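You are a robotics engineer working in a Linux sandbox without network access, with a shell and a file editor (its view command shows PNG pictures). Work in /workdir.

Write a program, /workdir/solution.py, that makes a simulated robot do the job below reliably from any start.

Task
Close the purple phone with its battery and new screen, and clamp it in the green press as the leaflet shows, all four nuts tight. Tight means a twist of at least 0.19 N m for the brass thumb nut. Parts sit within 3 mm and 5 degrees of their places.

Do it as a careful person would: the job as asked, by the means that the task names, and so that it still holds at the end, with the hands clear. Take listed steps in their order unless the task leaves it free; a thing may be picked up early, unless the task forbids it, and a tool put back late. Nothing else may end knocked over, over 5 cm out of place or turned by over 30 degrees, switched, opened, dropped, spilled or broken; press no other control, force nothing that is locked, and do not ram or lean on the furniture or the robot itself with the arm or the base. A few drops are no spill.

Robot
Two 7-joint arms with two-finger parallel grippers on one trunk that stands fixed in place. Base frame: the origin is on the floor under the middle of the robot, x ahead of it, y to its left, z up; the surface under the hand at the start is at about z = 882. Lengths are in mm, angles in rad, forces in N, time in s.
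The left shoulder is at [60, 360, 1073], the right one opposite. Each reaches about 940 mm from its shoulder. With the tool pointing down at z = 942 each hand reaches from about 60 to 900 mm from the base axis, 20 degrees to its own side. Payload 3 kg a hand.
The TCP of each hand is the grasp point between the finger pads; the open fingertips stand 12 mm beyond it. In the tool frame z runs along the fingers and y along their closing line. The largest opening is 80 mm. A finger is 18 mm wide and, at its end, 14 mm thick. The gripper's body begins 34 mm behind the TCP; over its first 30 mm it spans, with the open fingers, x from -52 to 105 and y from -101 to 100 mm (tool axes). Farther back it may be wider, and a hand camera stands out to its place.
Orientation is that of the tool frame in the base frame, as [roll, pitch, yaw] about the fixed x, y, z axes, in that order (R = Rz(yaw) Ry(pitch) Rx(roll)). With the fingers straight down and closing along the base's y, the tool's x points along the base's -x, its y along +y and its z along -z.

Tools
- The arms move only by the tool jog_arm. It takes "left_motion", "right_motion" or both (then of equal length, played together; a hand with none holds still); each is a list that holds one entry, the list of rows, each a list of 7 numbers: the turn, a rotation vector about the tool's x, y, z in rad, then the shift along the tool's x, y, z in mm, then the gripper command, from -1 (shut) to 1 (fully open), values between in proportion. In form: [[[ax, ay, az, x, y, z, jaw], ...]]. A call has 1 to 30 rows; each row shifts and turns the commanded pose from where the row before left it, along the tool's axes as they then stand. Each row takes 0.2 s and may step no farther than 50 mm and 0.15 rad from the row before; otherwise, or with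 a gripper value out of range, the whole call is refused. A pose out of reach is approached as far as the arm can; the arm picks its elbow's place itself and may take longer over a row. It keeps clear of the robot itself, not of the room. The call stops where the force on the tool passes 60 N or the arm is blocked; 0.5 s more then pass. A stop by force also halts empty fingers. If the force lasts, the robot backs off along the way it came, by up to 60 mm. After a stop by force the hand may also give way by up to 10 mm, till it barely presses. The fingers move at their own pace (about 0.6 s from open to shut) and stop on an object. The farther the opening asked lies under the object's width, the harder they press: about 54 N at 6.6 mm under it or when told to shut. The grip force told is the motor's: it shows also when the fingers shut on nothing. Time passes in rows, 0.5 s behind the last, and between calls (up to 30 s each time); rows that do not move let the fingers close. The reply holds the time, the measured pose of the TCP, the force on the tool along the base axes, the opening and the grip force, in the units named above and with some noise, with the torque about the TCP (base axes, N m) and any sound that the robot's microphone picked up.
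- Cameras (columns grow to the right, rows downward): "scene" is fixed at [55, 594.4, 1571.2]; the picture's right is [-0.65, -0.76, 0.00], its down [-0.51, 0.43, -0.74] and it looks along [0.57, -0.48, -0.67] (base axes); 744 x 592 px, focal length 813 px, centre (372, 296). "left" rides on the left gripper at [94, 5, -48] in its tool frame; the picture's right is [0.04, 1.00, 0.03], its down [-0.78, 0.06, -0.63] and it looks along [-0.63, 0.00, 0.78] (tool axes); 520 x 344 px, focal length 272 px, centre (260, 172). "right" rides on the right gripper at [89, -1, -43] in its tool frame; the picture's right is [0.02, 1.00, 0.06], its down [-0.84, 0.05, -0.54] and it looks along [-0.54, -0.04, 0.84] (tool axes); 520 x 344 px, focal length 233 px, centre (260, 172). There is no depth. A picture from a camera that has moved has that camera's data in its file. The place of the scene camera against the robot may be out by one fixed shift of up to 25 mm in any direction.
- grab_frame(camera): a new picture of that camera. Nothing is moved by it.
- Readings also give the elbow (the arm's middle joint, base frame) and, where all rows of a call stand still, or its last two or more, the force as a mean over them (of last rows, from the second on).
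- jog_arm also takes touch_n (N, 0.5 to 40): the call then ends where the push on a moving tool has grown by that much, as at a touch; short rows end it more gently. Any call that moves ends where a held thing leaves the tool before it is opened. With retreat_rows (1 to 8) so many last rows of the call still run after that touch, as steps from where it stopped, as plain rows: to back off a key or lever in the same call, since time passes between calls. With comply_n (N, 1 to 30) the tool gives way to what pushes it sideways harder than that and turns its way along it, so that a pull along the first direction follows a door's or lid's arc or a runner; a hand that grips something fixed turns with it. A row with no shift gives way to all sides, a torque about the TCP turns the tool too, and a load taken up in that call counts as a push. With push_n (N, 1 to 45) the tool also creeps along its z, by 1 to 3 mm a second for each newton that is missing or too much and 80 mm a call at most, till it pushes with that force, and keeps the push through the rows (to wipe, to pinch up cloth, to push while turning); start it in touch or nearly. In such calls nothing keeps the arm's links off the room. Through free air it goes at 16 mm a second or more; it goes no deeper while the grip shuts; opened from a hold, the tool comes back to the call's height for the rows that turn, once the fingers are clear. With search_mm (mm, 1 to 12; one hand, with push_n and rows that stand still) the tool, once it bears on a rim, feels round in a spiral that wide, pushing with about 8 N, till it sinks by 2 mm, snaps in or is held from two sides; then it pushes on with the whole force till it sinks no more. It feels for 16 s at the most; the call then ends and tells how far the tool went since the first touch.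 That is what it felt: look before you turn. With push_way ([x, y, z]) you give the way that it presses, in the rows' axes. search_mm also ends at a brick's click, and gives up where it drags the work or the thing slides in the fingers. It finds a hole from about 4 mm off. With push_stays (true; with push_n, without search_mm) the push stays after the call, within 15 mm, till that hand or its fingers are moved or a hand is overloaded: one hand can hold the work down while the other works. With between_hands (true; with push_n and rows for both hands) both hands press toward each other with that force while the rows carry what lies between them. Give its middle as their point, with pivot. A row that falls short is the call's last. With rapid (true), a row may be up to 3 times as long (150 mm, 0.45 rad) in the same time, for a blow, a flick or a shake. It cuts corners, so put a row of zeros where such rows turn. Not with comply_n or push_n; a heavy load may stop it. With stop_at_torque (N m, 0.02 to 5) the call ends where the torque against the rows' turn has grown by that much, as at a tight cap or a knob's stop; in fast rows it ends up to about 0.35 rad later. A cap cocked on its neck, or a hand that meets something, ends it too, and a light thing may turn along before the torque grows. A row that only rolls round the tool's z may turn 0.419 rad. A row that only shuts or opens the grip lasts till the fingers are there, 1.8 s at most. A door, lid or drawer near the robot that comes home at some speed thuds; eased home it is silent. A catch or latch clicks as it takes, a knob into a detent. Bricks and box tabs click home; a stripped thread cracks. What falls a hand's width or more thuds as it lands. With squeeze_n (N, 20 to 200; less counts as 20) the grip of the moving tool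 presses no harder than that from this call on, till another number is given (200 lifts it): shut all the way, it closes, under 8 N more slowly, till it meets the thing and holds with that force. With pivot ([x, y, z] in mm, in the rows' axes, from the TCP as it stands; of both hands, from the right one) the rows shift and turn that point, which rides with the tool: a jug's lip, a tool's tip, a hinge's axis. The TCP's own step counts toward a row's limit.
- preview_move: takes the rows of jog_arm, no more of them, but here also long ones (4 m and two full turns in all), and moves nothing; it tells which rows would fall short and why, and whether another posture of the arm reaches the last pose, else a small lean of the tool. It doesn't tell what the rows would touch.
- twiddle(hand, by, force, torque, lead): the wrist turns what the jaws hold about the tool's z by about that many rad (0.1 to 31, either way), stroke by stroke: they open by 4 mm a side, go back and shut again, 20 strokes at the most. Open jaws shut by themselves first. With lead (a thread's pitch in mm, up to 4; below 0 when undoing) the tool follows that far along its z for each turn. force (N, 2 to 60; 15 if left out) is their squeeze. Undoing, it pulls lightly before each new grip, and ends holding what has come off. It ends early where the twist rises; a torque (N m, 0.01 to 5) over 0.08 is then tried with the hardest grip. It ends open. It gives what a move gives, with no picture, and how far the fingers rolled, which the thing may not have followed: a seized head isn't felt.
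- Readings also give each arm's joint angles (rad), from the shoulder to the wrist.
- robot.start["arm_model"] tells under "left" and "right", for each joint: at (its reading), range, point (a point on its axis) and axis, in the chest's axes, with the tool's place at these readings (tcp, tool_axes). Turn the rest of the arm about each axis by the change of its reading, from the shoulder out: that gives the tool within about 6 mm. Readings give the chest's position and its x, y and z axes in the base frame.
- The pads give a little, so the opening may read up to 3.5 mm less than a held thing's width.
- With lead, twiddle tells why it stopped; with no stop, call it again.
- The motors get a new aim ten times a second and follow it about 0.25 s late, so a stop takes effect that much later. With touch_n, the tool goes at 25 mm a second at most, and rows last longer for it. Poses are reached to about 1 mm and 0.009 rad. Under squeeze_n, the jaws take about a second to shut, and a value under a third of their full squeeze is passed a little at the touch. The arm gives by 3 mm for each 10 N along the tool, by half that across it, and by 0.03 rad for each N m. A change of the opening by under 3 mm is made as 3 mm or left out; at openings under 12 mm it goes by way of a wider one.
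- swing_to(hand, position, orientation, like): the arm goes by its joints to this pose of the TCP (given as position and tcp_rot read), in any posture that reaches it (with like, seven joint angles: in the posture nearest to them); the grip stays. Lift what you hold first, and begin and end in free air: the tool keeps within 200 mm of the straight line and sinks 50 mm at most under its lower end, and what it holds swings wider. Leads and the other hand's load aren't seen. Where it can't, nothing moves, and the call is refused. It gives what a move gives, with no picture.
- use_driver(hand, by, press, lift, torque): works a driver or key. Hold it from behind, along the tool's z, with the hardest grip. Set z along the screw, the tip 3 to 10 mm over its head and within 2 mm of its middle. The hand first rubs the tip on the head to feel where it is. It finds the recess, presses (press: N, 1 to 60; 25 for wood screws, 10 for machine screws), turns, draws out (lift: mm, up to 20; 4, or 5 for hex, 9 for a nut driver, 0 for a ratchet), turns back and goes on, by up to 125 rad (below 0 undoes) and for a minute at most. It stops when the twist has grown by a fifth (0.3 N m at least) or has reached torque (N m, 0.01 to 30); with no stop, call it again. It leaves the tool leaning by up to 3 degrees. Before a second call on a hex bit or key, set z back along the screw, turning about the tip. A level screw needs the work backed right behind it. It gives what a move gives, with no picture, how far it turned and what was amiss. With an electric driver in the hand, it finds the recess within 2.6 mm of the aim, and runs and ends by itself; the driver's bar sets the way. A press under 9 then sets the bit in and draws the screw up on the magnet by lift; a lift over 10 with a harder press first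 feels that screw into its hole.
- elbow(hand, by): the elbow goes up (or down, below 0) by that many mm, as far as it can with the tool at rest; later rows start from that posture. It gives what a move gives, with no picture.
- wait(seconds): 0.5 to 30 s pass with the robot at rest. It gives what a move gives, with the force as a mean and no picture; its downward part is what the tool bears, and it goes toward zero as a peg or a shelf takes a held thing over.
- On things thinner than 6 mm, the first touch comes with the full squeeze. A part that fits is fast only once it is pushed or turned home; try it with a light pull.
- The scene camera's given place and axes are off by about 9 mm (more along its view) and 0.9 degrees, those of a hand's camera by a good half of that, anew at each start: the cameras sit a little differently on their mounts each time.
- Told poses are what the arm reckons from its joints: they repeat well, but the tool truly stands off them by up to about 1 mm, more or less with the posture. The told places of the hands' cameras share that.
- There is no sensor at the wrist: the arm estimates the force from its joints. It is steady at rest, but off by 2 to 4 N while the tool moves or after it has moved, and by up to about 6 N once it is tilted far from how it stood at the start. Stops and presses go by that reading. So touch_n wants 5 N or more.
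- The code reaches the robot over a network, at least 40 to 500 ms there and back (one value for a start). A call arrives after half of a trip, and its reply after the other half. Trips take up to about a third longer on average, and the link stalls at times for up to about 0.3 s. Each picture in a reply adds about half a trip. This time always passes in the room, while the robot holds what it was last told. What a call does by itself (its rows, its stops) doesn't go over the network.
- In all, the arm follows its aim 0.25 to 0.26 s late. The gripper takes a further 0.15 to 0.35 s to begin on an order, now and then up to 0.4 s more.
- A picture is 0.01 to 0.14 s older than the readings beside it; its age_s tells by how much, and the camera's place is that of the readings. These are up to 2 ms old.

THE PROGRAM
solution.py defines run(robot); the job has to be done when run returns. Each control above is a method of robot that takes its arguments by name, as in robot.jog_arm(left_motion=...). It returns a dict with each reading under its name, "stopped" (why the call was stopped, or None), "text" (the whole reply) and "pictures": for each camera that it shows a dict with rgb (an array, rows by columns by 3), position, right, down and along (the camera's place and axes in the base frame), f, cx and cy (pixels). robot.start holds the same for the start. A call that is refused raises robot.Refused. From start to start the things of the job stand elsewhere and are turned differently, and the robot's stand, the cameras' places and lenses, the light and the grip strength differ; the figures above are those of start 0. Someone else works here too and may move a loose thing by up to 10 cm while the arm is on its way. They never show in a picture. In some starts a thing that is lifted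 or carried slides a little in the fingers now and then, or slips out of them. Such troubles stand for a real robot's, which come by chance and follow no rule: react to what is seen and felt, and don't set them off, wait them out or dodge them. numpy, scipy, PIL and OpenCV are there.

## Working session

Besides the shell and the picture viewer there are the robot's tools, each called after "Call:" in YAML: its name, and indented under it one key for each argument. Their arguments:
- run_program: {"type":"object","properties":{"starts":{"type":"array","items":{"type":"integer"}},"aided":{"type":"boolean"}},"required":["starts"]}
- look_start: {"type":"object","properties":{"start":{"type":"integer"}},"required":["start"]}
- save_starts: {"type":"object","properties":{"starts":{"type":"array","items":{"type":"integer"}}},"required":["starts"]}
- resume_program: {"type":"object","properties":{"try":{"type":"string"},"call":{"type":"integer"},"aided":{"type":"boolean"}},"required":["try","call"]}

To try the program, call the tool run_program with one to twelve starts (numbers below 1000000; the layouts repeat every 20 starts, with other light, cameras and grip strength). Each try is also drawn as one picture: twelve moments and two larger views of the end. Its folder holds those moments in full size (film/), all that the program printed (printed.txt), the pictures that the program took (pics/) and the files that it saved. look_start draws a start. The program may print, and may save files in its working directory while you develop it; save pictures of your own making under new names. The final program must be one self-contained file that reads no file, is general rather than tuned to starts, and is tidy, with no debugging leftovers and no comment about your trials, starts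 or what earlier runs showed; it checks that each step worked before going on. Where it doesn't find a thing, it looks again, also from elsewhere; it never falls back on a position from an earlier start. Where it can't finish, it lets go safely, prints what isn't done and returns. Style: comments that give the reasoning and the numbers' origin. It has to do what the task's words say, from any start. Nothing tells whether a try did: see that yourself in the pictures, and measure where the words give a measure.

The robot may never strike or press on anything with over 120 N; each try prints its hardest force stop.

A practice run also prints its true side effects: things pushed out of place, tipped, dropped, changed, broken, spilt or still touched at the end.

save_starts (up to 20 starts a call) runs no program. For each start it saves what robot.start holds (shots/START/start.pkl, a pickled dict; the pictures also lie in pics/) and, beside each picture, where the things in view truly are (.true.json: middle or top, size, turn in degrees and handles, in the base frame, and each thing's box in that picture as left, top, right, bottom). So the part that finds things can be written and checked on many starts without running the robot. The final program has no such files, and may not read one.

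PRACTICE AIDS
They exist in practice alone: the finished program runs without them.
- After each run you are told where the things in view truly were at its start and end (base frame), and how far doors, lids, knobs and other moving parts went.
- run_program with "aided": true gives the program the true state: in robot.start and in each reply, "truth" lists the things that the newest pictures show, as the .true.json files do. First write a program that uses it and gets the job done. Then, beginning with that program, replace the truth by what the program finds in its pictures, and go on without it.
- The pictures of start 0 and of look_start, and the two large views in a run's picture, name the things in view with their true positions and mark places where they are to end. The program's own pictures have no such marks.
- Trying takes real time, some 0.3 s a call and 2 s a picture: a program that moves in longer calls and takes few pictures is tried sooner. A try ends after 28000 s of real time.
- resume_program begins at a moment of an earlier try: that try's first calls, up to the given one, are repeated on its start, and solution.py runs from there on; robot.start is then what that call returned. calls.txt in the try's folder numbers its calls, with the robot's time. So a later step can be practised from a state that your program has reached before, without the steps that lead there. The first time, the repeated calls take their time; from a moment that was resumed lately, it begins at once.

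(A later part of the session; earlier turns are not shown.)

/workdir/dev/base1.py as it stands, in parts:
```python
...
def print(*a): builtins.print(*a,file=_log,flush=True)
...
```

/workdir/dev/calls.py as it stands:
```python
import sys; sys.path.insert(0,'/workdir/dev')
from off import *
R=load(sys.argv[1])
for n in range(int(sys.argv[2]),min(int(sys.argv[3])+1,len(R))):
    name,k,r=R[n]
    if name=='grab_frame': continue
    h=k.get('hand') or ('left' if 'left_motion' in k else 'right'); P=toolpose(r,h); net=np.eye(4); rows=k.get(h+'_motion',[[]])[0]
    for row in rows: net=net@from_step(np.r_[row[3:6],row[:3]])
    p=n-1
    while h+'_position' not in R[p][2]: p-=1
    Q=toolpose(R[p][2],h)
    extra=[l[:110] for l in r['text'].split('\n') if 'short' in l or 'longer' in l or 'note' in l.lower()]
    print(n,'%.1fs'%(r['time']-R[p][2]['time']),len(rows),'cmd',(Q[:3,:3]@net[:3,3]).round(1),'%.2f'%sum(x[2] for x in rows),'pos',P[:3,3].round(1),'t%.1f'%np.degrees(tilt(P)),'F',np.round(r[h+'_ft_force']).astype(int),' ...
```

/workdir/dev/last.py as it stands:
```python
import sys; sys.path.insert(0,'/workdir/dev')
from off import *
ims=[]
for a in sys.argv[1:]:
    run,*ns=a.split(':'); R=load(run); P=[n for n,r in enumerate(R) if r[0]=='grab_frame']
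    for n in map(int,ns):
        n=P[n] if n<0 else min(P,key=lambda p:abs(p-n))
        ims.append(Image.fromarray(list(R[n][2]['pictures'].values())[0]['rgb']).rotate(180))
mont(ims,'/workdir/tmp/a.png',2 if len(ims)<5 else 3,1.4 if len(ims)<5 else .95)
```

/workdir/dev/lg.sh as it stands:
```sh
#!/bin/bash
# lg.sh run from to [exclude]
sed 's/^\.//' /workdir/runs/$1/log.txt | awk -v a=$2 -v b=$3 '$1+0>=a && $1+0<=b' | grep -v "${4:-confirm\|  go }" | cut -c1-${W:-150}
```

View /workdir/tmp/a.png

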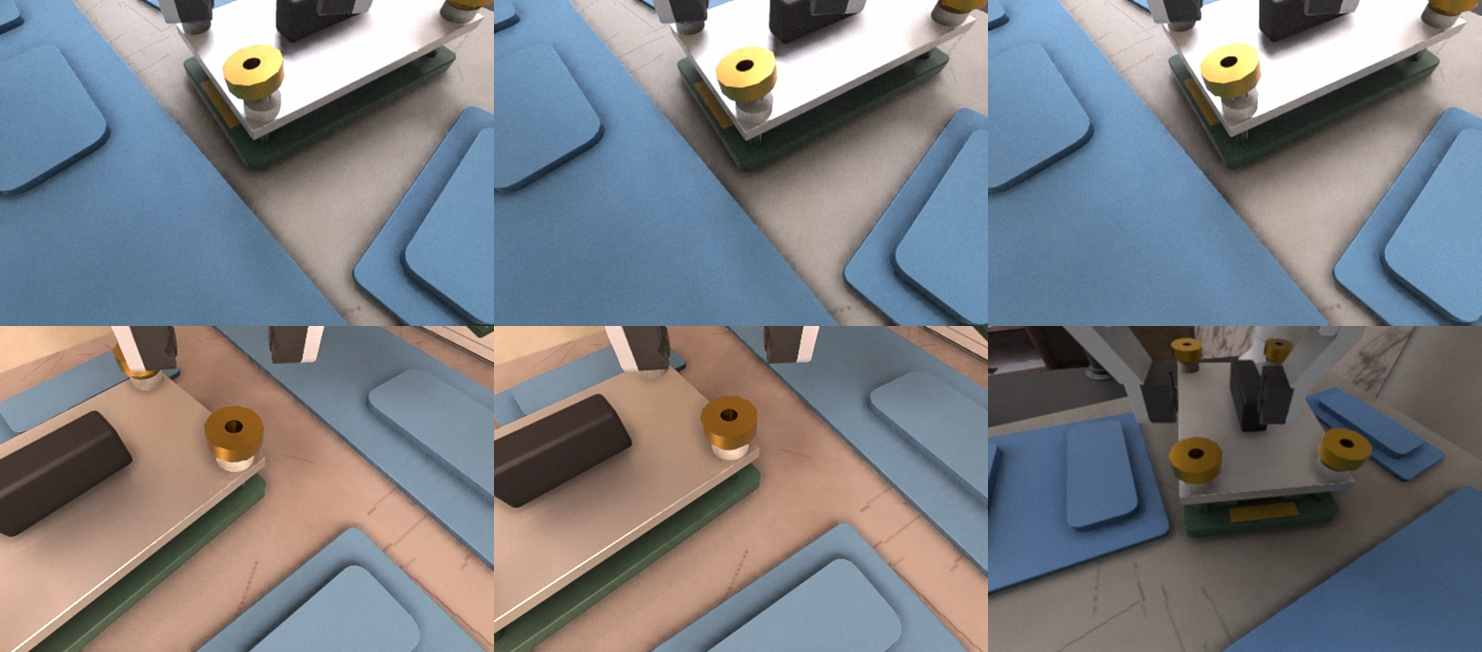

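```bash
cd /workdir && W=190 dev/lg.sh 023_start135 280 332 "confirm\|  go \|swing"; for a in "131 355 400" "131 470 500" "125 455 485"; do set -- $a; echo; W=150 dev/lg.sh 023_start$1 $2 $3 "confirm\|  go \|stroke\|STOP\|swing"; done
```

```text
280 455   grasp <617.3 27.4 891.3 h-20.0 t0.0> clear 27.74 room 48.80 merit 9.98
282 457   lies [0.91, 0.94] <616.6 27.6 877.0 h-0.0 t0.0> TRUE 617 28 878 h79 t0
283 460   short 0.35 [0.4 0.2 -0.3 2.5 2.6 -0.9] [-1.3 1.6 0.7]
284 461   gripped 24.40 25.58 61.70
288 472   held 0.27 [0.0 0.0 0.4 -0.0 0.0 -0.0] 24.40 60.90 TRUE 507 5 967 h-35 t0
288 472   press 0.79 [0.5 0.0 -0.0 -0.0 0.0 0.3] <430.4 -12.3 873.6 h-18.8 t0.2> TRUE 431 -12 873 h-19 t0
290 474   held 0.30 [-0.0 0.0 -0.3 -0.0 0.0 0.0] 24.40 61.20 TRUE 508 4 935 h-35 t0
290 474   press 0.84 [0.0 -0.0 -0.0 -0.0 0.0 -0.2] <430.5 -12.3 873.6 h-18.8 t0.2> TRUE 431 -12 873 h-19 t0
290 474   off 0 [-0.1 0.2 -0.1 -0.9 1.0 4.4]
291 476   down -0.17 [0.3 -0.2 0.2 -0.9 2.0 4.4] [-2.0 0.7 4.8] 23.10
292 480   stroke 4.79 0.76 False <508.0 4.9 944.0 h-48.8 t0.5> [-2.2 0.0 8.1] -1.92 23.10 TRUE 512 2 927 h65 t9
293 481   pull 2.00 [-2.5 1.2 -1.3]
298 492   held 0.17 [-0.0 -0.0 -1.1 0.0 -0.0 -0.0] 23.10 61.20 TRUE 504 1 933 h-22 t8
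298 492   press 0.88 [0.2 0.1 -0.0 -0.0 0.0 0.3] <430.7 -12.3 873.6 h-18.8 t0.2> TRUE 431 -12 873 h-19 t0
298 492   off 0 [0.0 0.0 1.8 4.0 4.0 6.7]
299 494   down -1.51 [0.3 0.0 1.5 2.0 4.0 6.7] [-1.0 0.4 3.7] 23.10
300 498   stroke 4.79 0.76 False <507.8 4.6 944.1 h-49.4 t0.5> [-0.2 1.8 7.2] -1.93 23.10 TRUE 511 2 927 h64 t9
301 499   pull 0.70 [-1.2 2.7 -0.8]
306 504   caught pressure plate 0.96 [-0.4 0.5 0.0 0.0 -0.0 -4.2]
306 504   press 0.67 [-0.2 0.1 -0.0 0.0 -0.0 -1.0] <430.5 -12.1 873.6 h-18.9 t0.2> TRUE 431 -12 873 h-19 t0
306 504 NUT 0
309 512   nut 0.61 [0.0 0.3 0.0] <380.1 47.3 927.1 h-34.5 t0.2> TRUE 381 47 927 h-56 t0
312 520   stroke 4.67 1.50 False <379.4 48.9 942.8 h-33.0 t0.3> [-2.9 4.4 4.3] -1.87 23.80 TRUE 381 49 926 h35 t0
316 531   stroke 4.70 2.25 False <380.7 48.3 942.0 h-33.4 t0.2> [-1.3 -1.3 3.5] -1.84 23.80 TRUE 381 49 925 h124 t0
320 541   stroke 4.71 3.00 False <380.5 49.7 940.4 h-34.0 t0.3> [-3.2 0.5 2.4] -1.85 23.80 TRUE 382 50 924 h-146 t0
324 551   stroke 4.68 3.75 False <381.2 49.0 939.2 h-33.2 t0.3> [-3.1 -0.6 2.9] -1.85 23.80 TRUE 382 50 923 h-56 t0
328 561   stroke 4.71 4.50 False <381.1 49.3 937.9 h-33.6 t0.2> [-1.5 0.1 3.3] -1.85 23.80 TRUE 382 50 922 h34 t0
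332 569   stroke 0.61 4.60 False <381.0 49.0 938.3 h-159.1 t0.3> [-1.3 1.1 2.9] 1.84 23.80 TRUE 382 50 922 h-1 t0

365 617 NUT 0
369 627   nut 0.73 [-0.9 2.0 0.0] <359.0 111.7 932.0 h-141.5 t0.2> TRUE 360 112 930 h-159 t0
374 634   twist 0.73 4.56 TRUE 361 113 930 h-164 t0
374 634 NUT 1
377 637   nut 0.09 [1.1 -1.2 -0.0] <500.9 39.0 933.3 h-128.2 t0.2> TRUE 497 33 931 h-18 t0
377 637 TROUBLE a nut is not to be seen on its stud
377 637 NUT 2
379 639   caught pressure plate 0.91 [-1.1 -2.7 -0.0 -0.0 -0.0 -65.2]
379 639   press 0.23 [0.2 -0.0 -0.0 0.0 0.0 -0.3] <428.8 73.2 882.1 h0.2 t0.2> TRUE 429 73 881 h0 t0
381 641   nut 0.83 [-0.1 0.6 0.0] <360.9 33.0 931.8 h-153.0 t0.2> TRUE 361 32 930 h-127 t0
386 648   twist 0.31 4.56 TRUE 361 32 930 h-132 t0
390 653   twist 0.21 4.58 TRUE 361 32 930 h-138 t0
394 658   twist 0.34 4.59 TRUE 361 33 930 h-144 t0
394 658 NUT 3
397 661   nut 0.69 [-0.8 -1.8 -0.0] <495.4 112.7 932.2 h-134.7 t0.2> TRUE 497 114 930 h61 t0

470 766   twist 0.28 3.75 TRUE 497 33 931 h-90 t0
470 766 NUT 2
473 769   nut 0.64 [0.6 0.5 0.0] <359.3 34.2 931.7 h175.6 t0.2> TRUE 361 33 930 h-150 t0
478 777   twist 0.28 4.65 TRUE 361 33 930 h-155 t0
482 781   twist 0.28 4.66 TRUE 361 33 930 h-161 t0
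486 786   twist 0.36 4.67 TRUE 361 33 930 h-166 t0
486 786 NUT 1
489 790   nut 0.48 [0.3 -2.7 -0.0] <495.3 31.9 933.0 h145.4 t0.2> TRUE 497 33 931 h-87 t0
489 790 TROUBLE a nut is not to be seen on its stud
489 790 NUT 2
491 792   caught pressure plate 0.66 [-0.0 -0.8 -0.0 0.0 0.0 -2.3]
491 792   press 0.03 [0.1 0.0 -0.0 0.0 0.0 -0.0] <427.1 75.0 882.1 h0.2 t0.2> TRUE 429 74 881 h0 t0
493 794   nut 0.64 [0.0 0.3 0.0] <359.4 34.5 931.7 h162.8 t0.2> TRUE 361 33 930 h-166 t0
498 802   twist 0.42 4.69 TRUE 361 33 930 h-172 t0
498 802 NUT 1

457 870   twist 0.26 4.90 TRUE 422 217 940 h43 t0
461 877   twist 0.25 4.92 TRUE 422 216 940 h36 t0
461 877 NUT 0
464 882   nut 0.86 [-1.0 1.8 0.0] <282.2 231.1 940.0 h-139.2 t0.1> TRUE 282 231 939 h-29 t0
469 891   twist 0.50 5.13 TRUE 283 232 939 h-41 t0
469 891 NUT 1
472 894   nut 0.11 [-2.6 0.1 -0.0] <414.0 137.3 940.1 h-104.6 t0.1> TRUE 411 128 940 h83 t0
472 894 TROUBLE a nut is not to be seen on its stud
472 894 NUT 2
474 900   caught pressure plate 0.84 [-2.3 -4.8 0.0 -0.0 -0.0 -73.1]
474 900   press 0.13 [0.0 -0.0 -0.0 0.0 -0.0 -0.0] <346.8 179.6 888.8 h-8.3 t0.1> TRUE 347 180 889 h-8 t0
476 906   nut 0.81 [-0.1 0.2 0.0] <271.0 148.3 939.9 h9.8 t0.1> TRUE 271 149 939 h-56 t0
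481 914   twist 0.40 5.12 TRUE 270 149 939 h-61 t0
481 914 NUT 3
484 917   nut 0.75 [1.4 -3.5 -0.0] <423.8 207.7 940.2 h101.2 t0.1> TRUE 423 208 940 h33 t0
```

```bash
cd /workdir && cat > dev/t28.py <<'E'
import glob,re,sys,numpy as np
for d in sorted(glob.glob('runs/023*')+glob.glob('runs/019*')):
    out=[];n=None
    for l in open(d+'/log.txt'):
        w=l.lstrip('.').split()
        if len(w)<3: continue
        if w[2]=='NUT': n=w[3]; first=True
        if w[2]=='twist':
            out.append(('| %s: '%n if first else '')+'%s@%s'%(w[3].replace('0.','.'),w[4])); first=False
    print(d[5:],' '.join(out))
E
python dev/t28.py | cut -c1-900; python dev/tq.py 023 | cut -c1-330; grep -h -A1 "  short" runs/02[0-3]*/log.txt | grep gripped | awk '$5>25 && $5<30{printf "%.1f\n",$4-$5}' | sort -n | uniq -c | tr '\n' ';'
```

```text
019_start120 | 0: .09@5.94 | 1: .40@5.75 | 3: .08@5.82 | 0: .74@5.95 | 1: .28@5.80 | 2: .14@5.96 | 3: .27@5.87 | 1: .65@5.85 | 2: .65@5.97 | 3: .49@5.91
019_start122 | 3: .16@5.96 | 0: .17@6.00 | 1: .52@6.00 | 2: .40@6.04 | 3: .42@5.97 | 0: .54@6.03 | 1: .39@6.03
019_start126 | 1: .30@4.82 | 0: .50@4.94 | 1: .63@4.86 | 3: .08@5.19 | 0: .68@4.95 | 1: .67@4.87 | 2: .29@5.50 | 3: 1.10@5.19 | 0: .67@4.96 | 1: .67@4.88 | 2: .49@5.51
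019_start127 
019_start129 | 0: .25@5.07 | 1: .12@4.95 | 2: .37@5.14 | 3: .44@5.00 | 0: .57@5.16 | 1: .42@5.02 | 2: .50@5.15
019_start130 | 1: .41@5.95 | 0: .50@5.95 | 1: .55@5.96 | 2: -.13@6.09 | 3: .52@5.96 | 0: .32@5.96 | 1: .16@5.97 | 2: .51@6.13 | 0: .68@5.97 | 1: .41@5.99
019_start132 | 0: .35@5.67 | 1: .50@5.66 | 2: .33@5.68 | 3: .42@5.68 | 2: .43@5.69
019_start134 | 1: .32@5.19 | 0: .39@5.24 | 1: .57@5.23 | 2: .38@5.35 | 3: .41@5.26 | 0: .48@5.25 | 1: .49@5.27
019_start135 | 0: .61@5.25
019_start137 | 0: .70@4.61 | 1: .42@4.64 | 2: .47@4.56 | 3: .24@4.63 | 0: .83@4.62 | 3: .50@4.67
023_start123 | 0: -.01@4.73 .00@4.91 .15@5.10 | 1: .05@4.73 .05@4.91 .22@4.99 | 2: -.01@4.74 .02@4.92 -.06@5.10 | 3: -.03@4.73 .16@4.92 .30@4.98 | 0: .40@5.11 | 1: .24@5.02 .43@5.03 | 2: .58@5.11 | 3: .32@5.00 .36@5.01 .53@5.02
023_start125 | 0: -.02@4.73 -.02@4.91 .10@5.10 | 1: .04@4.73 -.01@4.81 .04@4.96 | 2: .03@4.78 .01@4.97 .37@5.10 | 3: .10@4.76 .26@4.90 .25@4.92 | 0: .50@5.13 | 2: .40@5.12 | 3: .26@4.96 .47@4.99 | 1: .22@4.97 .53@4.98
023_start127 | 0: .54@4.56 | 1: .46@4.56 | 2: .75@4.61 | 3: .33@4.22 .31@4.24 .47@4.25
023_start131 | 0: .73@4.56 | 2: .31@4.56 .21@4.58 .34@4.59 | 3: .32@4.58 .47@4.59 | 1: .30@3.69 .37@3.70 .22@3.71 | 2: .27@4.61 .28@4.63 .33@4.64 | 0: .63@4.57 | 3: .39@4.61 | 1: .19@3.73 .26@3.74 .28@3.75 | 2: .28@4.65 .28@4.66 .36@4.67 | 2: .42@4.69 | 1: .31@3.77 .26@3.78 .29@3.79 | 1: .35@3.80 .46@3.82
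023_start133 | 0: .29@4.69 .36@4.70 .35@4.72 | 1: .31@4.54 .52@4.60 | 2: .62@4.57 | 3: .13@4.45 .28@4.47 .39@4.49 | 0: .29@4.73 .27@4.74 .36@4.76 | 0: .43@4.77
023_start135 | 0: -.03@4.78 -.04@4.97 .08@5.15 | 1: .08@4.78 .32@4.97 .28@4.98 | 2: -.03@4.78 -.03@4.97 .00@5.15 | 0: .49@5.16 | 1: .26@5.00 .43@5.01 | 2: .09@5.33 .18@5.43 .27@5.45 | 0: .60@5.19 | 2: .45@5.55 | 1: .47@5.02 | 2: .41@5.56 | 3: .07@4.78 .01@4.97 -.02@5.15 | 0: .60@5.20 | 1: .57@5.04
023_start139 | 0: .01@4.72 .01@4.90 .01@5.09 | 1: .02@4.73 .03@4.91 .07@5.10 | 2: .03@4.73 -.02@4.91 .01@5.10 | 3: .01@4.73 .05@4.92 .32@5.07 | 0: .29@5.27 .23@5.28 .44@5.30 | 1: .02@5.28 .25@5.46 .22@5.49 | 2: .31@5.11 .38@5.12 .44@5.14 | 3: .45@5.08 | 0: .85@5.31 | 1: .25@5.50 .41@5.55
023_start149 | 0: .03@4.73 .03@4.92 .11@5.10 | 1: .05@4.73 .25@4.89 .51@4.97 | 2: .01@4.73 .00@4.92 .24@5.10 | 3: .04@4.73 .10@4.92 .24@4.96 | 0: .60@5.11 | 1: .33@4.98 .49@4.99 | 2: .25@5.11 .33@5.14 .71@5.16 | 3: .17@4.98 .27@4.99 .36@5.00 | 3: .30@5.01 .17@5.03 .42@5.06
023_start123 [-2.  0. -1.] 0.22 0.16 0.30 0.40 0.24 0.43 0.58 0.32 0.36 0.53
023_start125 [  1.  -7. -10.] -0.01 0.04 0.37 0.26[-1] 0.25 0.50[-1] 0.40[-1] 0.26 0.47[-2] 0.22 0.53[-1]
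023_start127 [ 0.  0. -1.] 0.01 0.54 0.46 0.75 0.33 0.31 0.47
023_start131 [-5. -3. -4.] -0.06 0.73[-1] 0.31 0.21 0.34 0.32 0.47 0.30 0.37 0.22 0.27 0.28 0.33 0.63 0.39 0.19 0.26 0.28 0.28 0.28 0.36 0.42 0.31 0.26 0.29 0.35 0.46
023_start133 [-1.  1.  0.] 0.13 0.29 0.36 0.35 0.31 0.52 0.62 0.13 0.28 0.39 0.29 0.27 0.36 0.43
023_start135 [  8.   3. -27.] 0.32[1] 0.28[-1] 0.49[-1] 0.26 0.43 0.18 0.27 0.60[-6] 0.45[-1] 0.47[-4] 0.41 0.60[-1] 0.57[-4]
023_start139 [-1.  0.  0.] 0.32 0.29 0.23 0.44 0.22 0.31 0.38 0.44 0.45 0.85 0.25 0.41
023_start149 [-1.  1.  0.] 0.25 0.51 0.24 0.60 0.33 0.49 0.25 0.33 0.71 0.17 0.27 0.36 0.30 0.17 0.42
      3 -2.6;      4 -2.5;      4 -2.4;      2 -2.3;      1 -2.2;      1 -2.0;      1 -1.9;      1 -1.3;      2 -1.2;      2 -1.0;      1 -0.9;      5 -0.8;      4 -0.7;      1 -0.5;      2 -0.4;
```

```bash
cd /workdir && cat > dev/t29.py <<'E'
import glob,re,sys,numpy as np
from scipy.optimize import least_squares
S=np.array([[-1,1],[1,-1],[-1,-1],[1,1.]]);A=np.c_[np.ones(4),S]
runs=[]
for d in sorted(glob.glob('runs/023*')):
    rows=[];n=None;th=np.full(4,.76)
    for l in open(d+'/log.txt'):
        w=l.lstrip('.').split()
        if len(w)<3: continue
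        if w[2]=='NUT': n=int(w[3])
        if w[2]=='stroke' and n is not None: th[n]=float(w[4])
        if w[2]=='twist': rows.append((n,float(w[3]),th.copy()))
    if d[-3:] in('135',): continue
    runs.append((d,rows))
def T(u,k):
    act=u>0
    for _ in range(12):
        K=np.diag(k[1:])+k[0]*A[act].T@A[act]
        q=np.linalg.solve(K,k[0]*A[act].T@u[act]); new=(u-A@q)>0
        if (new==act).all():break
        act=new
    return k[0]*np.maximum(u-A@q,0)
def res(p):
    k=np.exp(p[:4]);r=[]
    for i,(d,rows) in enumerate(runs):
        o=p[4+4*i:8+4*i]
        r+=[T(th-o,k)[n]+.02-t for n,t,th in rows]
    return np.array(r)
best=None
for k0,kf in((5,5),(10,2),(3,30),(8,.7)):
    p0=np.r_[np.log([k0,kf*3,kf,kf/2]),np.concatenate([rows[-1][2]-.4/k0-.5/kf for d,rows in runs])]
    s=least_squares(res,p0,loss='soft_l1',f_scale=.08,max_nfev=80)
    print(np.exp(s.x[:4]).round(2),res(s.x).std().round(3))
    if best is None or s.cost<best.cost: best=s
p=best.x;k=np.exp(p[:4])
u=np.ones(4)*.3;print('per turn of nut0',((T(u+[.01,0,0,0],k)-T(u,k))*100).round(2))
for i,(d,rows) in enumerate(runs):
    o=p[4+4*i:8+4*i];print(d[-3:],o.round(2),'end',(T(rows[-1][2]-o,k)+.02).round(2),' '.join('%d:%.2f/%.2f'%(n,t,T(th-o,k)[n]+.02) for n,t,th in rows if t>.13).replace('0.','.'))
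E
python dev/t29.py
```

```text
[3.48000e+00 5.69000e+01 2.60953e+03 7.90000e-01] 0.083
[  3.43  61.96 726.23   0.76] 0.083
[  3.42  62.41 575.04   0.78] 0.083
[3.4500e+00 5.8350e+01 9.5273e+02 8.1000e-01] 0.083
per turn of nut0 [ 2.48  0.66  0.65 -0.99]
123 [4.88 5.04 5.11 4.76] end [0.34 0.32 0.35 0.42] 0:.15/.16 1:.22/.24 3:.16/.15 3:.30/.30 0:.40/.34 1:.24/.28 1:.43/.30 2:.58/.33 3:.32/.37 3:.36/.40 3:.53/.42
125 [4.92 4.96 5.04 4.77] end [0.4  0.29 0.48 0.43] 2:.37/.32 3:.26/.21 3:.25/.26 0:.50/.44 2:.40/.45 3:.26/.34 3:.47/.42 1:.22/.26 1:.53/.29
127 [4.81 3.97 3.93 4.53] end [0.51 0.48 0.78 0.4 ] 0:.54/.54 1:.46/.46 2:.75/.75 3:.33/.33 3:.31/.38 3:.47/.40
131 [3.52 4.45 5.34 3.62] end [0.82 0.42 0.36 0.58] 0:.73/.63 2:.31/.18 2:.21/.23 2:.34/.25 3:.32/.33 3:.47/.35 1:.30/.18 1:.37/.20 1:.22/.23 2:.27/.25 2:.28/.30 2:.33/.32 0:.63/.73 3:.39/.48 1:.19/.25 1:.26/.27 1:.28/.30 2:.28/.33 2:.28/.35 2:.36/.38 2:.42/.43 1:.31/.30 1:.26/.32 1:.29/.35 1:.35/.37 1:.46/.42
133 [5.31 3.72 3.65 5.08] end [0.43 0.55 0.7  0.27] 0:.29/.24 0:.36/.26 0:.35/.31 1:.31/.34 1:.52/.49 2:.62/.62 3:.28/.27 3:.39/.32 0:.29/.33 0:.27/.36 0:.36/.41 0:.43/.43
139 [5.04 5.51 5.11 4.86] end [0.52 0.4  0.37 0.33] 3:.32/.36 0:.29/.30 0:.23/.33 0:.44/.37 1:.25/.21 1:.22/.28 2:.31/.34 2:.38/.36 2:.44/.41 3:.45/.30 0:.85/.48 1:.25/.28 1:.41/.40
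149 [4.9  4.87 5.02 4.88] end [0.52 0.44 0.49 0.44] 1:.25/.33 1:.51/.46 2:.24/.25 3:.24/.14 0:.60/.57 1:.33/.41 1:.49/.43 2:.25/.30 2:.33/.37 2:.71/.42 3:.17/.24 3:.27/.26 3:.36/.29 3:.30/.31 3:.17/.36 3:.42/.44
```

```bash
cd /workdir && cat > dev/t30.py <<'E'
import sys,glob,pickle,numpy as np,os
from scipy.spatial.transform import Rotation
def load(d):
    f=open(d+'/rec.pkl','rb');R=[]
    while 1:
        try:R.append(pickle.load(f))
        except EOFError:return R
w=lambda a:(a+180)%360-180
for d in sys.argv[1:]:
    R=load('runs/'+d);print(d)
    for n,(name,k,r) in enumerate(R):
        if k.get('stop_at_torque')==0.32 and r['stopped']:
            h='left' if 'left_motion' in k else 'right'
            rs=[R[m][2] for m in range(n-2,n+3)]
            p=np.array(r[h+'_position'])
            yaw=np.degrees([x[h+'_tcp_rot'][2] for x in rs]);T=np.array([x[h+'_ft_torque'][2] for x in rs])
            def ty(x,nm):
                c=[t for t in x['truth'] if t['name'].endswith(nm)]
                return min(c,key=lambda t:np.linalg.norm(np.subtract(t['centre'][:2],p[:2])))['yaw'] if c else np.nan
            N=np.array([ty(x,'nut') for x in rs]);P=np.array([ty(x,'plate') for x in rs])
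            F=np.array(rs[3][h+'_ft_force'])-rs[4][h+'_ft_force']
            print(n,'%.2f'%(T[3]-T[4]),'T',' '.join('%5.2f'%t for t in T),'hand',' '.join('%5.1f'%-t for t in w(np.diff(yaw))),'nut',-w(np.diff(N)).astype(int),'pl',-w(np.diff(P)),'F',F.round(0))
E
python dev/t30.py 023_start123 023_start149 023_start125 023_start135 023_start139
```

```text
023_start123
394 0.22 T  0.10  0.08 -0.11  0.31  0.09 hand  -0.0  22.3   3.7   0.1 nut [ 0 22  4  0] pl [-0. -0. -0. -0.] F [-4.  1.  3.]
418 0.16 T  0.05  0.03  0.09  0.26  0.10 hand  -0.0  63.8   4.3   0.1 nut [ 0 64  4  0] pl [-0. -0. -0. -0.] F [ 1. -2.  0.]
422 0.30 T  0.10  0.02 -0.29  0.43  0.13 hand  -0.0  16.2   3.8   0.6 nut [ 0 16  4  0] pl [-0. -0. -0. -0.] F [-2.  1.  3.]
430 0.40 T  0.13  0.15  0.01  0.53  0.13 hand  -0.0   0.9   3.8   0.6 nut [0 1 3 0] pl [-0. -0. -0. -0.] F [-2.  2.  2.]
438 0.24 T  0.12  0.04  0.05  0.20 -0.04 hand  -0.0   7.2   3.6   0.6 nut [0 7 3 1] pl [-0. -0. -0. -0.] F [ 0.  1. -0.]
442 0.43 T -0.04 -0.04 -0.16  0.50  0.07 hand  -0.0   1.3   3.7   0.6 nut [0 2 3 0] pl [-0. -0. -0. -0.] F [-1. -1.  0.]
450 0.58 T  0.06 -0.03 -0.16  0.66  0.08 hand  -0.1   0.7   3.2   1.1 nut [0 1 2 0] pl [-0. -0. -0. -0.] F [-1.  0. -0.]
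458 0.32 T  0.08  0.02 -0.08  0.46  0.14 hand  -0.1   4.4   3.5   0.6 nut [0 4 4 0] pl [-0. -0. -0. -0.] F [-0. -0.  1.]
462 0.36 T  0.14  0.17 -0.08  0.49  0.13 hand  -0.0   1.1   3.3   0.6 nut [0 2 2 0] pl [-0. -0. -0. -0.] F [ 0. -1.  1.]
466 0.53 T  0.13  0.12  0.04  0.67  0.14 hand  -0.1   0.4   3.3   0.9 nut [0 2 2 1] pl [-0. -0. -0. -0.] F [-1.  0.  1.]
023_start149
422 0.25 T  0.04  0.04  0.09  0.28  0.03 hand  -0.0  54.3   3.8   0.4 nut [ 0 55  4  0] pl [-0. -0. -0. -0.] F [ 5. -2. -0.]
426 0.51 T  0.03 -0.10 -0.05  0.65  0.14 hand  -0.0  25.8   3.3   0.1 nut [ 0 25  4  0] pl [-0. -0.  1. -0.] F [ 1. -1.  0.]
453 0.24 T  0.08  0.04  0.13  0.32  0.08 hand  -0.0  13.3   3.8   0.2 nut [ 0 13  3  0] pl [-0. -0. -0. -0.] F [-5.  1.  4.]
461 0.60 T  0.00  0.20 -0.18  0.66  0.06 hand  -0.0   1.0   2.7   1.2 nut [1 0 2 0] pl [-0. -0. -0. -0.] F [ 2. -1.  0.]
469 0.33 T  0.12  0.03 -0.13  0.46  0.13 hand   0.5   0.3   3.4   0.9 nut [-1  1  3  1] pl [-0. -0. -0. -0.] F [-0. -0. -0.]
473 0.49 T  0.13  0.40  0.14  0.56  0.07 hand  -0.0   0.4   3.3   0.9 nut [0 1 3 0] pl [-0. -0. -0. -0.] F [-1. -1.  0.]
481 0.25 T  0.10  0.05 -0.22  0.36  0.11 hand   0.1   1.1   3.6   0.1 nut [ 0 -1  0  0] pl [-0. -0. -0. -0.] F [ 2. -2.  0.]
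485 0.33 T  0.11  0.07 -0.13  0.42  0.09 hand   0.1   7.8   3.2   0.2 nut [0 0 3 0] pl [-0. -0. -0. -0.] F [ 1. -2.  0.]
489 0.71 T  0.09 -0.03 -0.16  0.81  0.10 hand  -0.0   5.8   2.7   1.1 nut [0 5 2 1] pl [-0. -0. -0. -0.] F [ 1. -2. -0.]
497 0.17 T  0.24  0.32 -0.30  0.27  0.10 hand   0.1   1.1   3.6   0.6 nut [0 1 4 0] pl [-0. -0. -0. -0.] F [ 1. -2. -0.]
501 0.27 T  0.10  0.31  0.01  0.26 -0.01 hand  -0.0   0.9   3.4   0.8 nut [0 0 4 0] pl [-0. -0. -0. -0.] F [-0. -0. -0.]
505 0.36 T -0.01 -0.29 -0.17  0.38  0.02 hand  -0.0   1.3   3.2   0.7 nut [0 1 0 0] pl [-0. -0. -0. -0.] F [-1. -1.  0.]
513 0.30 T  0.15  0.28 -0.14  0.19 -0.11 hand  -0.0   1.3   3.3   0.7 nut [0 0 0 0] pl [-0. -0. -0. -0.] F [ 0. -0. -0.]
517 0.17 T -0.11 -0.09 -0.30  0.25  0.08 hand   0.1   1.1   3.6   0.6 nut [ 0 -1  0  0] pl [-0. -0. -0. -0.] F [-4.  1.  3.]
521 0.42 T  0.08 -0.07 -0.20  0.47  0.05 hand   0.2   8.1   3.2   1.1 nut [-1  0  3  0] pl [-0. -0. -0. -0.] F [-2. -0.  1.]
023_start125
426 -0.01 T -0.01 -0.06  0.08  0.11  0.12 hand  -0.0  24.2   3.9   0.3 nut [ 0 25  3  1] pl [-0.  1. -0. -0.] F [-3. -4.  4.]
430 0.04 T  0.12  0.17  0.06  0.01 -0.03 hand  -0.0  49.8   3.8   0.3 nut [ 0 48  3  0] pl [-0. -0.  1. -0.] F [-2. -2. -2.]
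444 0.37 T  0.02  0.08 -0.01  0.21 -0.16 hand  -0.0  45.3   3.7   0.6 nut [ 0 45  4  0] pl [-0. -0. -0. -0.] F [-0.  1. -0.]
455 0.26 T -0.01 -0.02 -0.05  0.27  0.01 hand  -0.0  44.0   4.3   0.2 nut [ 0 43  5  0] pl [-0. -0. -0. -0.] F [-4. -7.  4.]
459 0.25 T  0.01 -0.03 -0.08  0.22 -0.03 hand  -0.0   3.1   3.9   0.3 nut [0 3 4 0] pl [-0. -0.  1. -0.] F [-2. -5.  2.]
467 0.50 T  0.13  0.20 -0.46  0.54  0.04 hand   0.1  10.4   2.9   0.3 nut [0 9 3 0] pl [-0. -0.  1.  1.] F [0. 0. 1.]
479 0.40 T  0.13  0.19 -0.20  0.37 -0.03 hand  -0.1   1.2   3.3  -0.0 nut [0 1 3 1] pl [-1.  1.  1. -0.] F [-3. -1.  3.]
487 0.26 T  0.26  0.17 -0.35  0.30  0.04 hand   0.1  12.1   3.8   0.6 nut [ 0 12  4  0] pl [-0.  1. -0. -0.] F [-1. -4.  2.]
491 0.47 T  0.04  0.22  0.00  0.42 -0.05 hand  -0.0   8.6   3.4   0.2 nut [-1  9  3  0] pl [-0.  1.  1. -0.] F [ 1. -3.  1.]
499 0.22 T  0.10 -0.14 -0.26  0.31  0.09 hand   0.1   0.8   3.8   0.2 nut [0 1 3 0] pl [-0. -0.  1. -0.] F [2. 0. 0.]
503 0.53 T  0.09  0.24 -0.33  0.37 -0.16 hand  -0.0   1.4   3.3   0.2 nut [0 2 3 0] pl [-0. -0. -0. -0.] F [ 2. -2.  1.]
023_start135
415 0.32 T  0.06  0.08 -0.11  0.42  0.10 hand  -0.0  62.4   3.7   0.7 nut [ 0 61  4  0] pl [-0. -0. -0. -0.] F [ 1.  1. -0.]
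419 0.28 T  0.10  0.15 -0.15  0.31  0.03 hand  -0.1   1.5   3.3   0.7 nut [0 2 3 0] pl [-0. -0. -0. -0.] F [ 0.  0. -0.]
445 0.49 T  0.09  0.14  0.07  0.64  0.15 hand  -0.0   1.5   3.2   1.1 nut [0 2 2 1] pl [-0.  1. -0. -0.] F [ 0. -2.  2.]
453 0.26 T  0.01 -0.03 -0.15  0.34  0.08 hand   0.2   2.5   3.5   0.6 nut [0 0 3 1] pl [-0. -0. -0. -0.] F [ 0. -1.  1.]
457 0.43 T  0.08  0.15 -0.10  0.51  0.08 hand  -0.0   0.8   3.3   0.6 nut [0 1 3 0] pl [-0. -0. -0. -0.] F [-0. -2.  1.]
468 0.18 T  0.05  0.04  0.01  0.28  0.10 hand  -0.0  32.1   3.6   0.6 nut [ 0 32  3  0] pl [-0. -0. -0. -0.] F [ 0. -1.  0.]
472 0.27 T  0.10  0.09  0.03  0.37  0.10 hand  -0.0   4.2   3.9   0.7 nut [0 5 3 1] pl [-0. -0. -0. -0.] F [ 0. -2.  1.]
485 0.60 T  0.13  0.40  0.42  0.72  0.12 hand  -0.3   6.4   3.6  -0.1 nut [0 7 3 1] pl [-0.  6.  2. -0.] F [ 5.  1. -0.]
500 0.45 T  0.20  0.24 -0.08  0.50  0.05 hand  -0.1  30.0   3.6   0.8 nut [ 0 32  3  0] pl [-0. -0. -0.  1.] F [ 1. -0.  0.]
535 0.47 T  0.05  0.21 -0.19  0.49  0.02 hand  -0.2   2.1   2.9   1.2 nut [0 5 2 0] pl [-0.  4.  1.  1.] F [-4. -3.  0.]
549 0.41 T  0.14  0.10 -0.01  0.51  0.10 hand  -0.0   1.0   3.1   1.0 nut [0 2 2 0] pl [-0. -0. -0. -0.] F [-0. -1.  1.]
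571 0.60 T  0.12  0.14  0.06  0.72  0.12 hand  -0.1   0.3   3.3   1.2 nut [-1  2  0  1] pl [-0.  2. -0. -0.] F [0. 0. 0.]
579 0.57 T  0.10  0.25  0.41  0.67  0.10 hand  -0.2   3.8   4.0   1.1 nut [0 5 5 0] pl [-0.  4.  3. -0.] F [-5. -3.  0.]
023_start139
451 0.32 T  0.06  0.05  0.05  0.34  0.02 hand  -0.0  50.5   3.7   0.7 nut [ 0 50  3  1] pl [-0. -0. -0. -0.] F [3. 0. 0.]
459 0.29 T  0.13  0.12 -0.05  0.23 -0.06 hand  -0.0  62.4   3.6   0.6 nut [ 0 61  4  0] pl [-0. -1. -0. -0.] F [-1.  0.  0.]
463 0.23 T -0.06 -0.05 -0.20  0.35  0.12 hand  -0.0   1.3   3.7   0.6 nut [0 2 3 1] pl [-0. -0. -0. -0.] F [-2. -1.  1.]
467 0.44 T  0.12  0.29 -0.16  0.45  0.01 hand  -0.0   0.7   3.8   0.7 nut [0 1 4 0] pl [-0. -0. -0. -0.] F [1. 0. 0.]
481 0.22 T  0.00  0.09  0.01  0.23  0.01 hand  -0.0   5.6   3.7   0.6 nut [0 6 3 0] pl [-0. -0.  1. -0.] F [ 2. -0.  0.]
489 0.31 T  0.10  0.21 -0.16  0.35  0.04 hand  -0.0   2.9   3.4   0.6 nut [0 3 3 0] pl [-0. -0. -0. -0.] F [ 0. -0.  0.]
493 0.38 T  0.04  0.17 -0.06  0.54  0.16 hand  -0.1   1.0   3.0   0.9 nut [0 2 3 0] pl [-0. -0. -0. -0.] F [-0. -1.  0.]
497 0.44 T  0.16  0.23 -0.12  0.45  0.01 hand  -0.0   0.9   3.0   0.8 nut [0 2 2 0] pl [-0. -0. -0. -0.] F [ 0. -1.  0.]
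505 0.45 T  0.11  0.21 -0.14  0.52  0.07 hand  -0.0   1.2   3.4   0.7 nut [0 1 3 0] pl [-0. -0. -0. -0.] F [ 0. -0.  0.]
513 0.85 T  0.10  0.14 -0.19  0.83 -0.02 hand   0.1   1.4   2.6   1.1 nut [0 0 1 0] pl [-0. -0. -0. -0.] F [ 1. -0.  1.]
521 0.25 T -0.01 -0.03 -0.14  0.35  0.10 hand  -0.0   1.9   3.9   0.5 nut [0 2 4 0] pl [-0. -0. -0. -0.] F [1. 0. 0.]
525 0.41 T  0.10  0.18  0.00  0.53  0.12 hand  -0.0  12.4   3.3   0.7 nut [ 0 12  4  0] pl [-0. -0. -0. -0.] F [2. 0. 0.]
```

```bash
cd /workdir && for d in runs/02[0-3]*; do echo -n "$(basename $d): "; sed 's/^\.//' $d/log.txt | tr -d '[]' | awk '$3=="gripped"{g=$4} $3=="held"{h=$4} $3=="down"{dn=$4;w=$NF} $3=="pull"{printf "%s/%s(d%.1f w%.1f h%s) ",$4,$7,dn,w-g,h} END{print ""}'; done | cut -c1-700
```

```text
020_start130: 
021_start130: 
022_start130: 
023_start123: 0.00/-6.0(d-0.9 w-0.2 h0.87) 0.00/-5.2(d-0.1 w-1.7 h0.80) 0.10/-5.4(d-0.9 w0.0 h0.77) 0.00/-2.1(d-0.8 w0.0 h0.77) 
023_start125: 0.00/-4.9(d-0.6 w0.0 h0.54) 0.00/-4.4(d-1.2 w0.0 h0.90) 0.00/0.8(d-1.4 w0.0 h0.88) 0.10/1.0(d-1.0 w-0.3 h1.00) 
023_start127: 0.10/-5.3(d-1.7 w0.0 h0.88) 0.00/-3.9(d-0.6 w-1.2 h0.88) 0.00/-4.2(d0.4 w0.3 h0.73) 0.00/-4.7(d-1.5 w0.0 h0.88) 
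023_start131: 0.10/-5.3(d-1.1 w-0.2 h0.40) 0.10/-2.9(d-1.4 w0.0 h0.67) 0.00/-9.9(d-1.9 w-1.0 h0.50) 0.00/0.8(d0.4 w0.0 h0.83) 
023_start133: 0.00/-7.1(d-0.8 w-1.1 h0.30) 0.00/-6.9(d-1.9 w0.0 h0.17) 0.00/-6.5(d-2.0 w0.0 h0.30) 0.10/-5.3(d0.3 w-1.4 h0.27) 
023_start135: 0.00/-4.1(d-1.3 w0.0 h0.27) 0.00/-6.0(d-1.0 w0.0 h0.37) 0.00/-3.5(d2.9 w0.0 h0.33) 2.00/-1.3(d-0.2 w-1.3 h0.30) 0.70/-0.8(d-1.5 w-1.3 h0.17) 
023_start139: 0.00/-4.7(d-0.8 w0.0 h0.80) 0.00/-7.3(d-0.0 w-1.2 h0.83) 0.00/-2.0(d-0.6 w0.0 h0.90) 0.00/-4.1(d-0.3 w0.0 h0.86) 
023_start149: 0.00/-2.5(d-1.1 w0.0 h0.85) 0.00/-1.8(d-1.0 w0.0 h0.82) 0.00/-1.1(d-0.6 w0.0 h0.80) 0.10/-3.8(d-1.2 w0.0 h0.94) 
```

```bash
cd /workdir && rm -f tmp/a.png; python dev/last.py 023_start135:288:290:298:306 && python dev/calls.py 023_start135 283 303 | cut -c1-200; W=170 dev/lg.sh 023_start139 200 236 "confirm\|  go \|swing\|press\|off\|STOP"
```

```text
283 2.7s 8 cmd [ -1.   -0.3 -36.7] 0.00 pos [617.6  28.6 893. ] t0.1 F [-1  2  1] Tz 0.12 w 33.3 
284 1.3s 1 cmd [-0.  0.  0.] -0.00 pos [617.6  28.6 892.6] t0.1 F [-1  2  1] Tz 0.11 w 24.4 
285 1.4s 3 cmd [ 0. -0. 10.] -0.00 pos [617.7  28.6 902.8] t0.1 F [-2  1  0] Tz 0.07 w 24.4 
286 6.8s 30 cmd [-85.4 -18.3  78.9] -3.31 pos [531.7  10.5 981.1] t0.5 F [ 0  0 -1] Tz 0.03 w 24.4 
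287 2.3s 8 cmd [-25.   -5.1  -0.1] -0.97 pos [507.    5.6 981.1] t0.5 F [0 0 0] Tz 0.03 w 24.4 
289 1.8s 3 cmd [  0.8  -0.7 -32.1] -0.00 pos [507.9   4.5 949.4] t0.5 F [-1  1  0] Tz 0.02 w 24.4 
291 1.9s 4 cmd [ 0.   0.1 -7.4] -0.00 pos [508.    5.1 943.7] t0.6 F [-2  1  5] Tz 0.06 w 23.1 
292 4.2s 17 cmd [ 0.1  0.4 -0.9] 4.79 pos [509.2   5.8 943.8] t0.6 F [-2  0  8] Tz 0.02 w 23.1 
293 1.1s 2 cmd [-0.  -0.   5.3] 0.00 pos [508.    5.3 945.8] t0.5 F [-2  1 -1] Tz -0.02 w 23.1 
294 0.9s 1 cmd [ 0.   0.  -2.5] 0.00 pos [508.4   5.2 943.7] t0.5 F [-2  0  0] Tz 0.02 w 23.1 
295 1.2s 2 cmd [-0.  -0.   5.5] 0.00 pos [508.2   4.9 948.4] t0.5 F [-1  0 -1] Tz -0.01 w 23.1 
296 6.7s 30 cmd [-0.2 -0.3  0.3] -4.10 pos [508.2   5.  948.4] t0.6 F [-2  2 -2] Tz 0.05 w 23.1 
297 2.0s 6 cmd [-0. -0.  0.] -0.68 pos [508.1   4.8 948.7] t0.8 F [0 1 0] Tz -0.16 w 23.1 
299 1.9s 4 cmd [ 0.2  0.1 -6.1] -0.00 pos [508.3   5.  943.5] t0.7 F [-1  0  4] Tz -0.05 w 23.1 
300 4.1s 17 cmd [ 0.2  0.2 -0.9] 4.79 pos [509.    5.5 943.9] t0.6 F [0 2 7] Tz -0.07 w 23.1 
301 1.2s 2 cmd [-0.  -0.   4.3] 0.00 pos [508.9   5.6 944.6] t0.5 F [-1  3 -1] Tz -0.12 w 23.1 
302 0.9s 1 cmd [ 0.  -0.  -2.5] 0.00 pos [509.1   5.4 943.8] t0.5 F [-1  2  3] Tz -0.09 w 23.1 
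303 1.2s 1 cmd [-0. -0.  0.] 0.00 pos [508.4   4.9 942.6] t0.5 F [-1  3  0] Tz -0.06 w 34.0 
200 303   grasp <538.8 293.2 896.0 h0.0 t0.0> clear 3.39 room 103.25 merit 8.34
202 305   lies [0.94, 0.53] <537.7 293.2 882.0 h0.0 t0.0> TRUE 538 293 882 h163 t0
203 308   short 0.15 [-0.0 0.4 -0.2 -1.6 -2.0 1.6] [-1.6 0.6 1.6]
204 309   gripped 24.80 27.18 62.20
207 314   held 0.10 [-0.0 0.0 -1.5 -0.0 -0.0 0.0] 24.40 62.00 TRUE 351 286 963 h-121 t0
209 316   held 0.12 [0.0 -0.0 0.5 0.0 0.0 0.0] 24.40 62.30 TRUE 351 286 935 h-121 t3
210 318   down 4.94 [0.3 -0.2 -4.9 1.5 2.8 -0.2] [-0.2 1.1 1.8] 24.40
213 320   held 0.14 [-0.0 -0.0 -0.7 0.0 -0.0 -0.0] 24.40 62.00 TRUE 351 285 935 h-120 t0
214 321   down 4.22 [0.2 -0.7 -4.2 1.5 2.8 0.0] [-0.2 1.1 1.3] 24.40
217 323   held 0.12 [-0.0 -0.0 -0.1 0.0 -0.0 0.0] 24.40 61.90 TRUE 351 285 936 h-121 t0
218 325   down 4.26 [-0.2 -0.2 -4.3 0.5 -0.2 2.7] [-0.9 -2.4 1.1] 24.40
221 327   held 0.10 [0.0 0.0 0.3 0.0 0.0 0.0] 24.40 61.90 TRUE 351 286 936 h-121 t0
222 329   down 4.52 [0.6 0.0 -4.5 2.5 -0.2 3.0] [-0.5 1.3 0.9] 24.40
223 330 TROUBLE the nut does not go in
225 339   aside <460.2 11.7 906.3 h2.8 t0.1> 5.30 TRUE 592 341 882 h105 t0
229 343 ADD nut
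231 346   grasp <460.9 12.3 902.5 h2.8 t0.0> clear 1.88 room 242.33 merit 6.87
233 348   lies [0.88, 0.81] <460.3 12.3 888.4 h2.8 t0.0> TRUE 460 12 888 h161 t0
234 350   short 0.05 [-0.1 0.8 -0.0 -3.6 4.9 -1.6] [-0.9 0.4 1.5]
235 352   gripped 24.60 27.18 61.60
```

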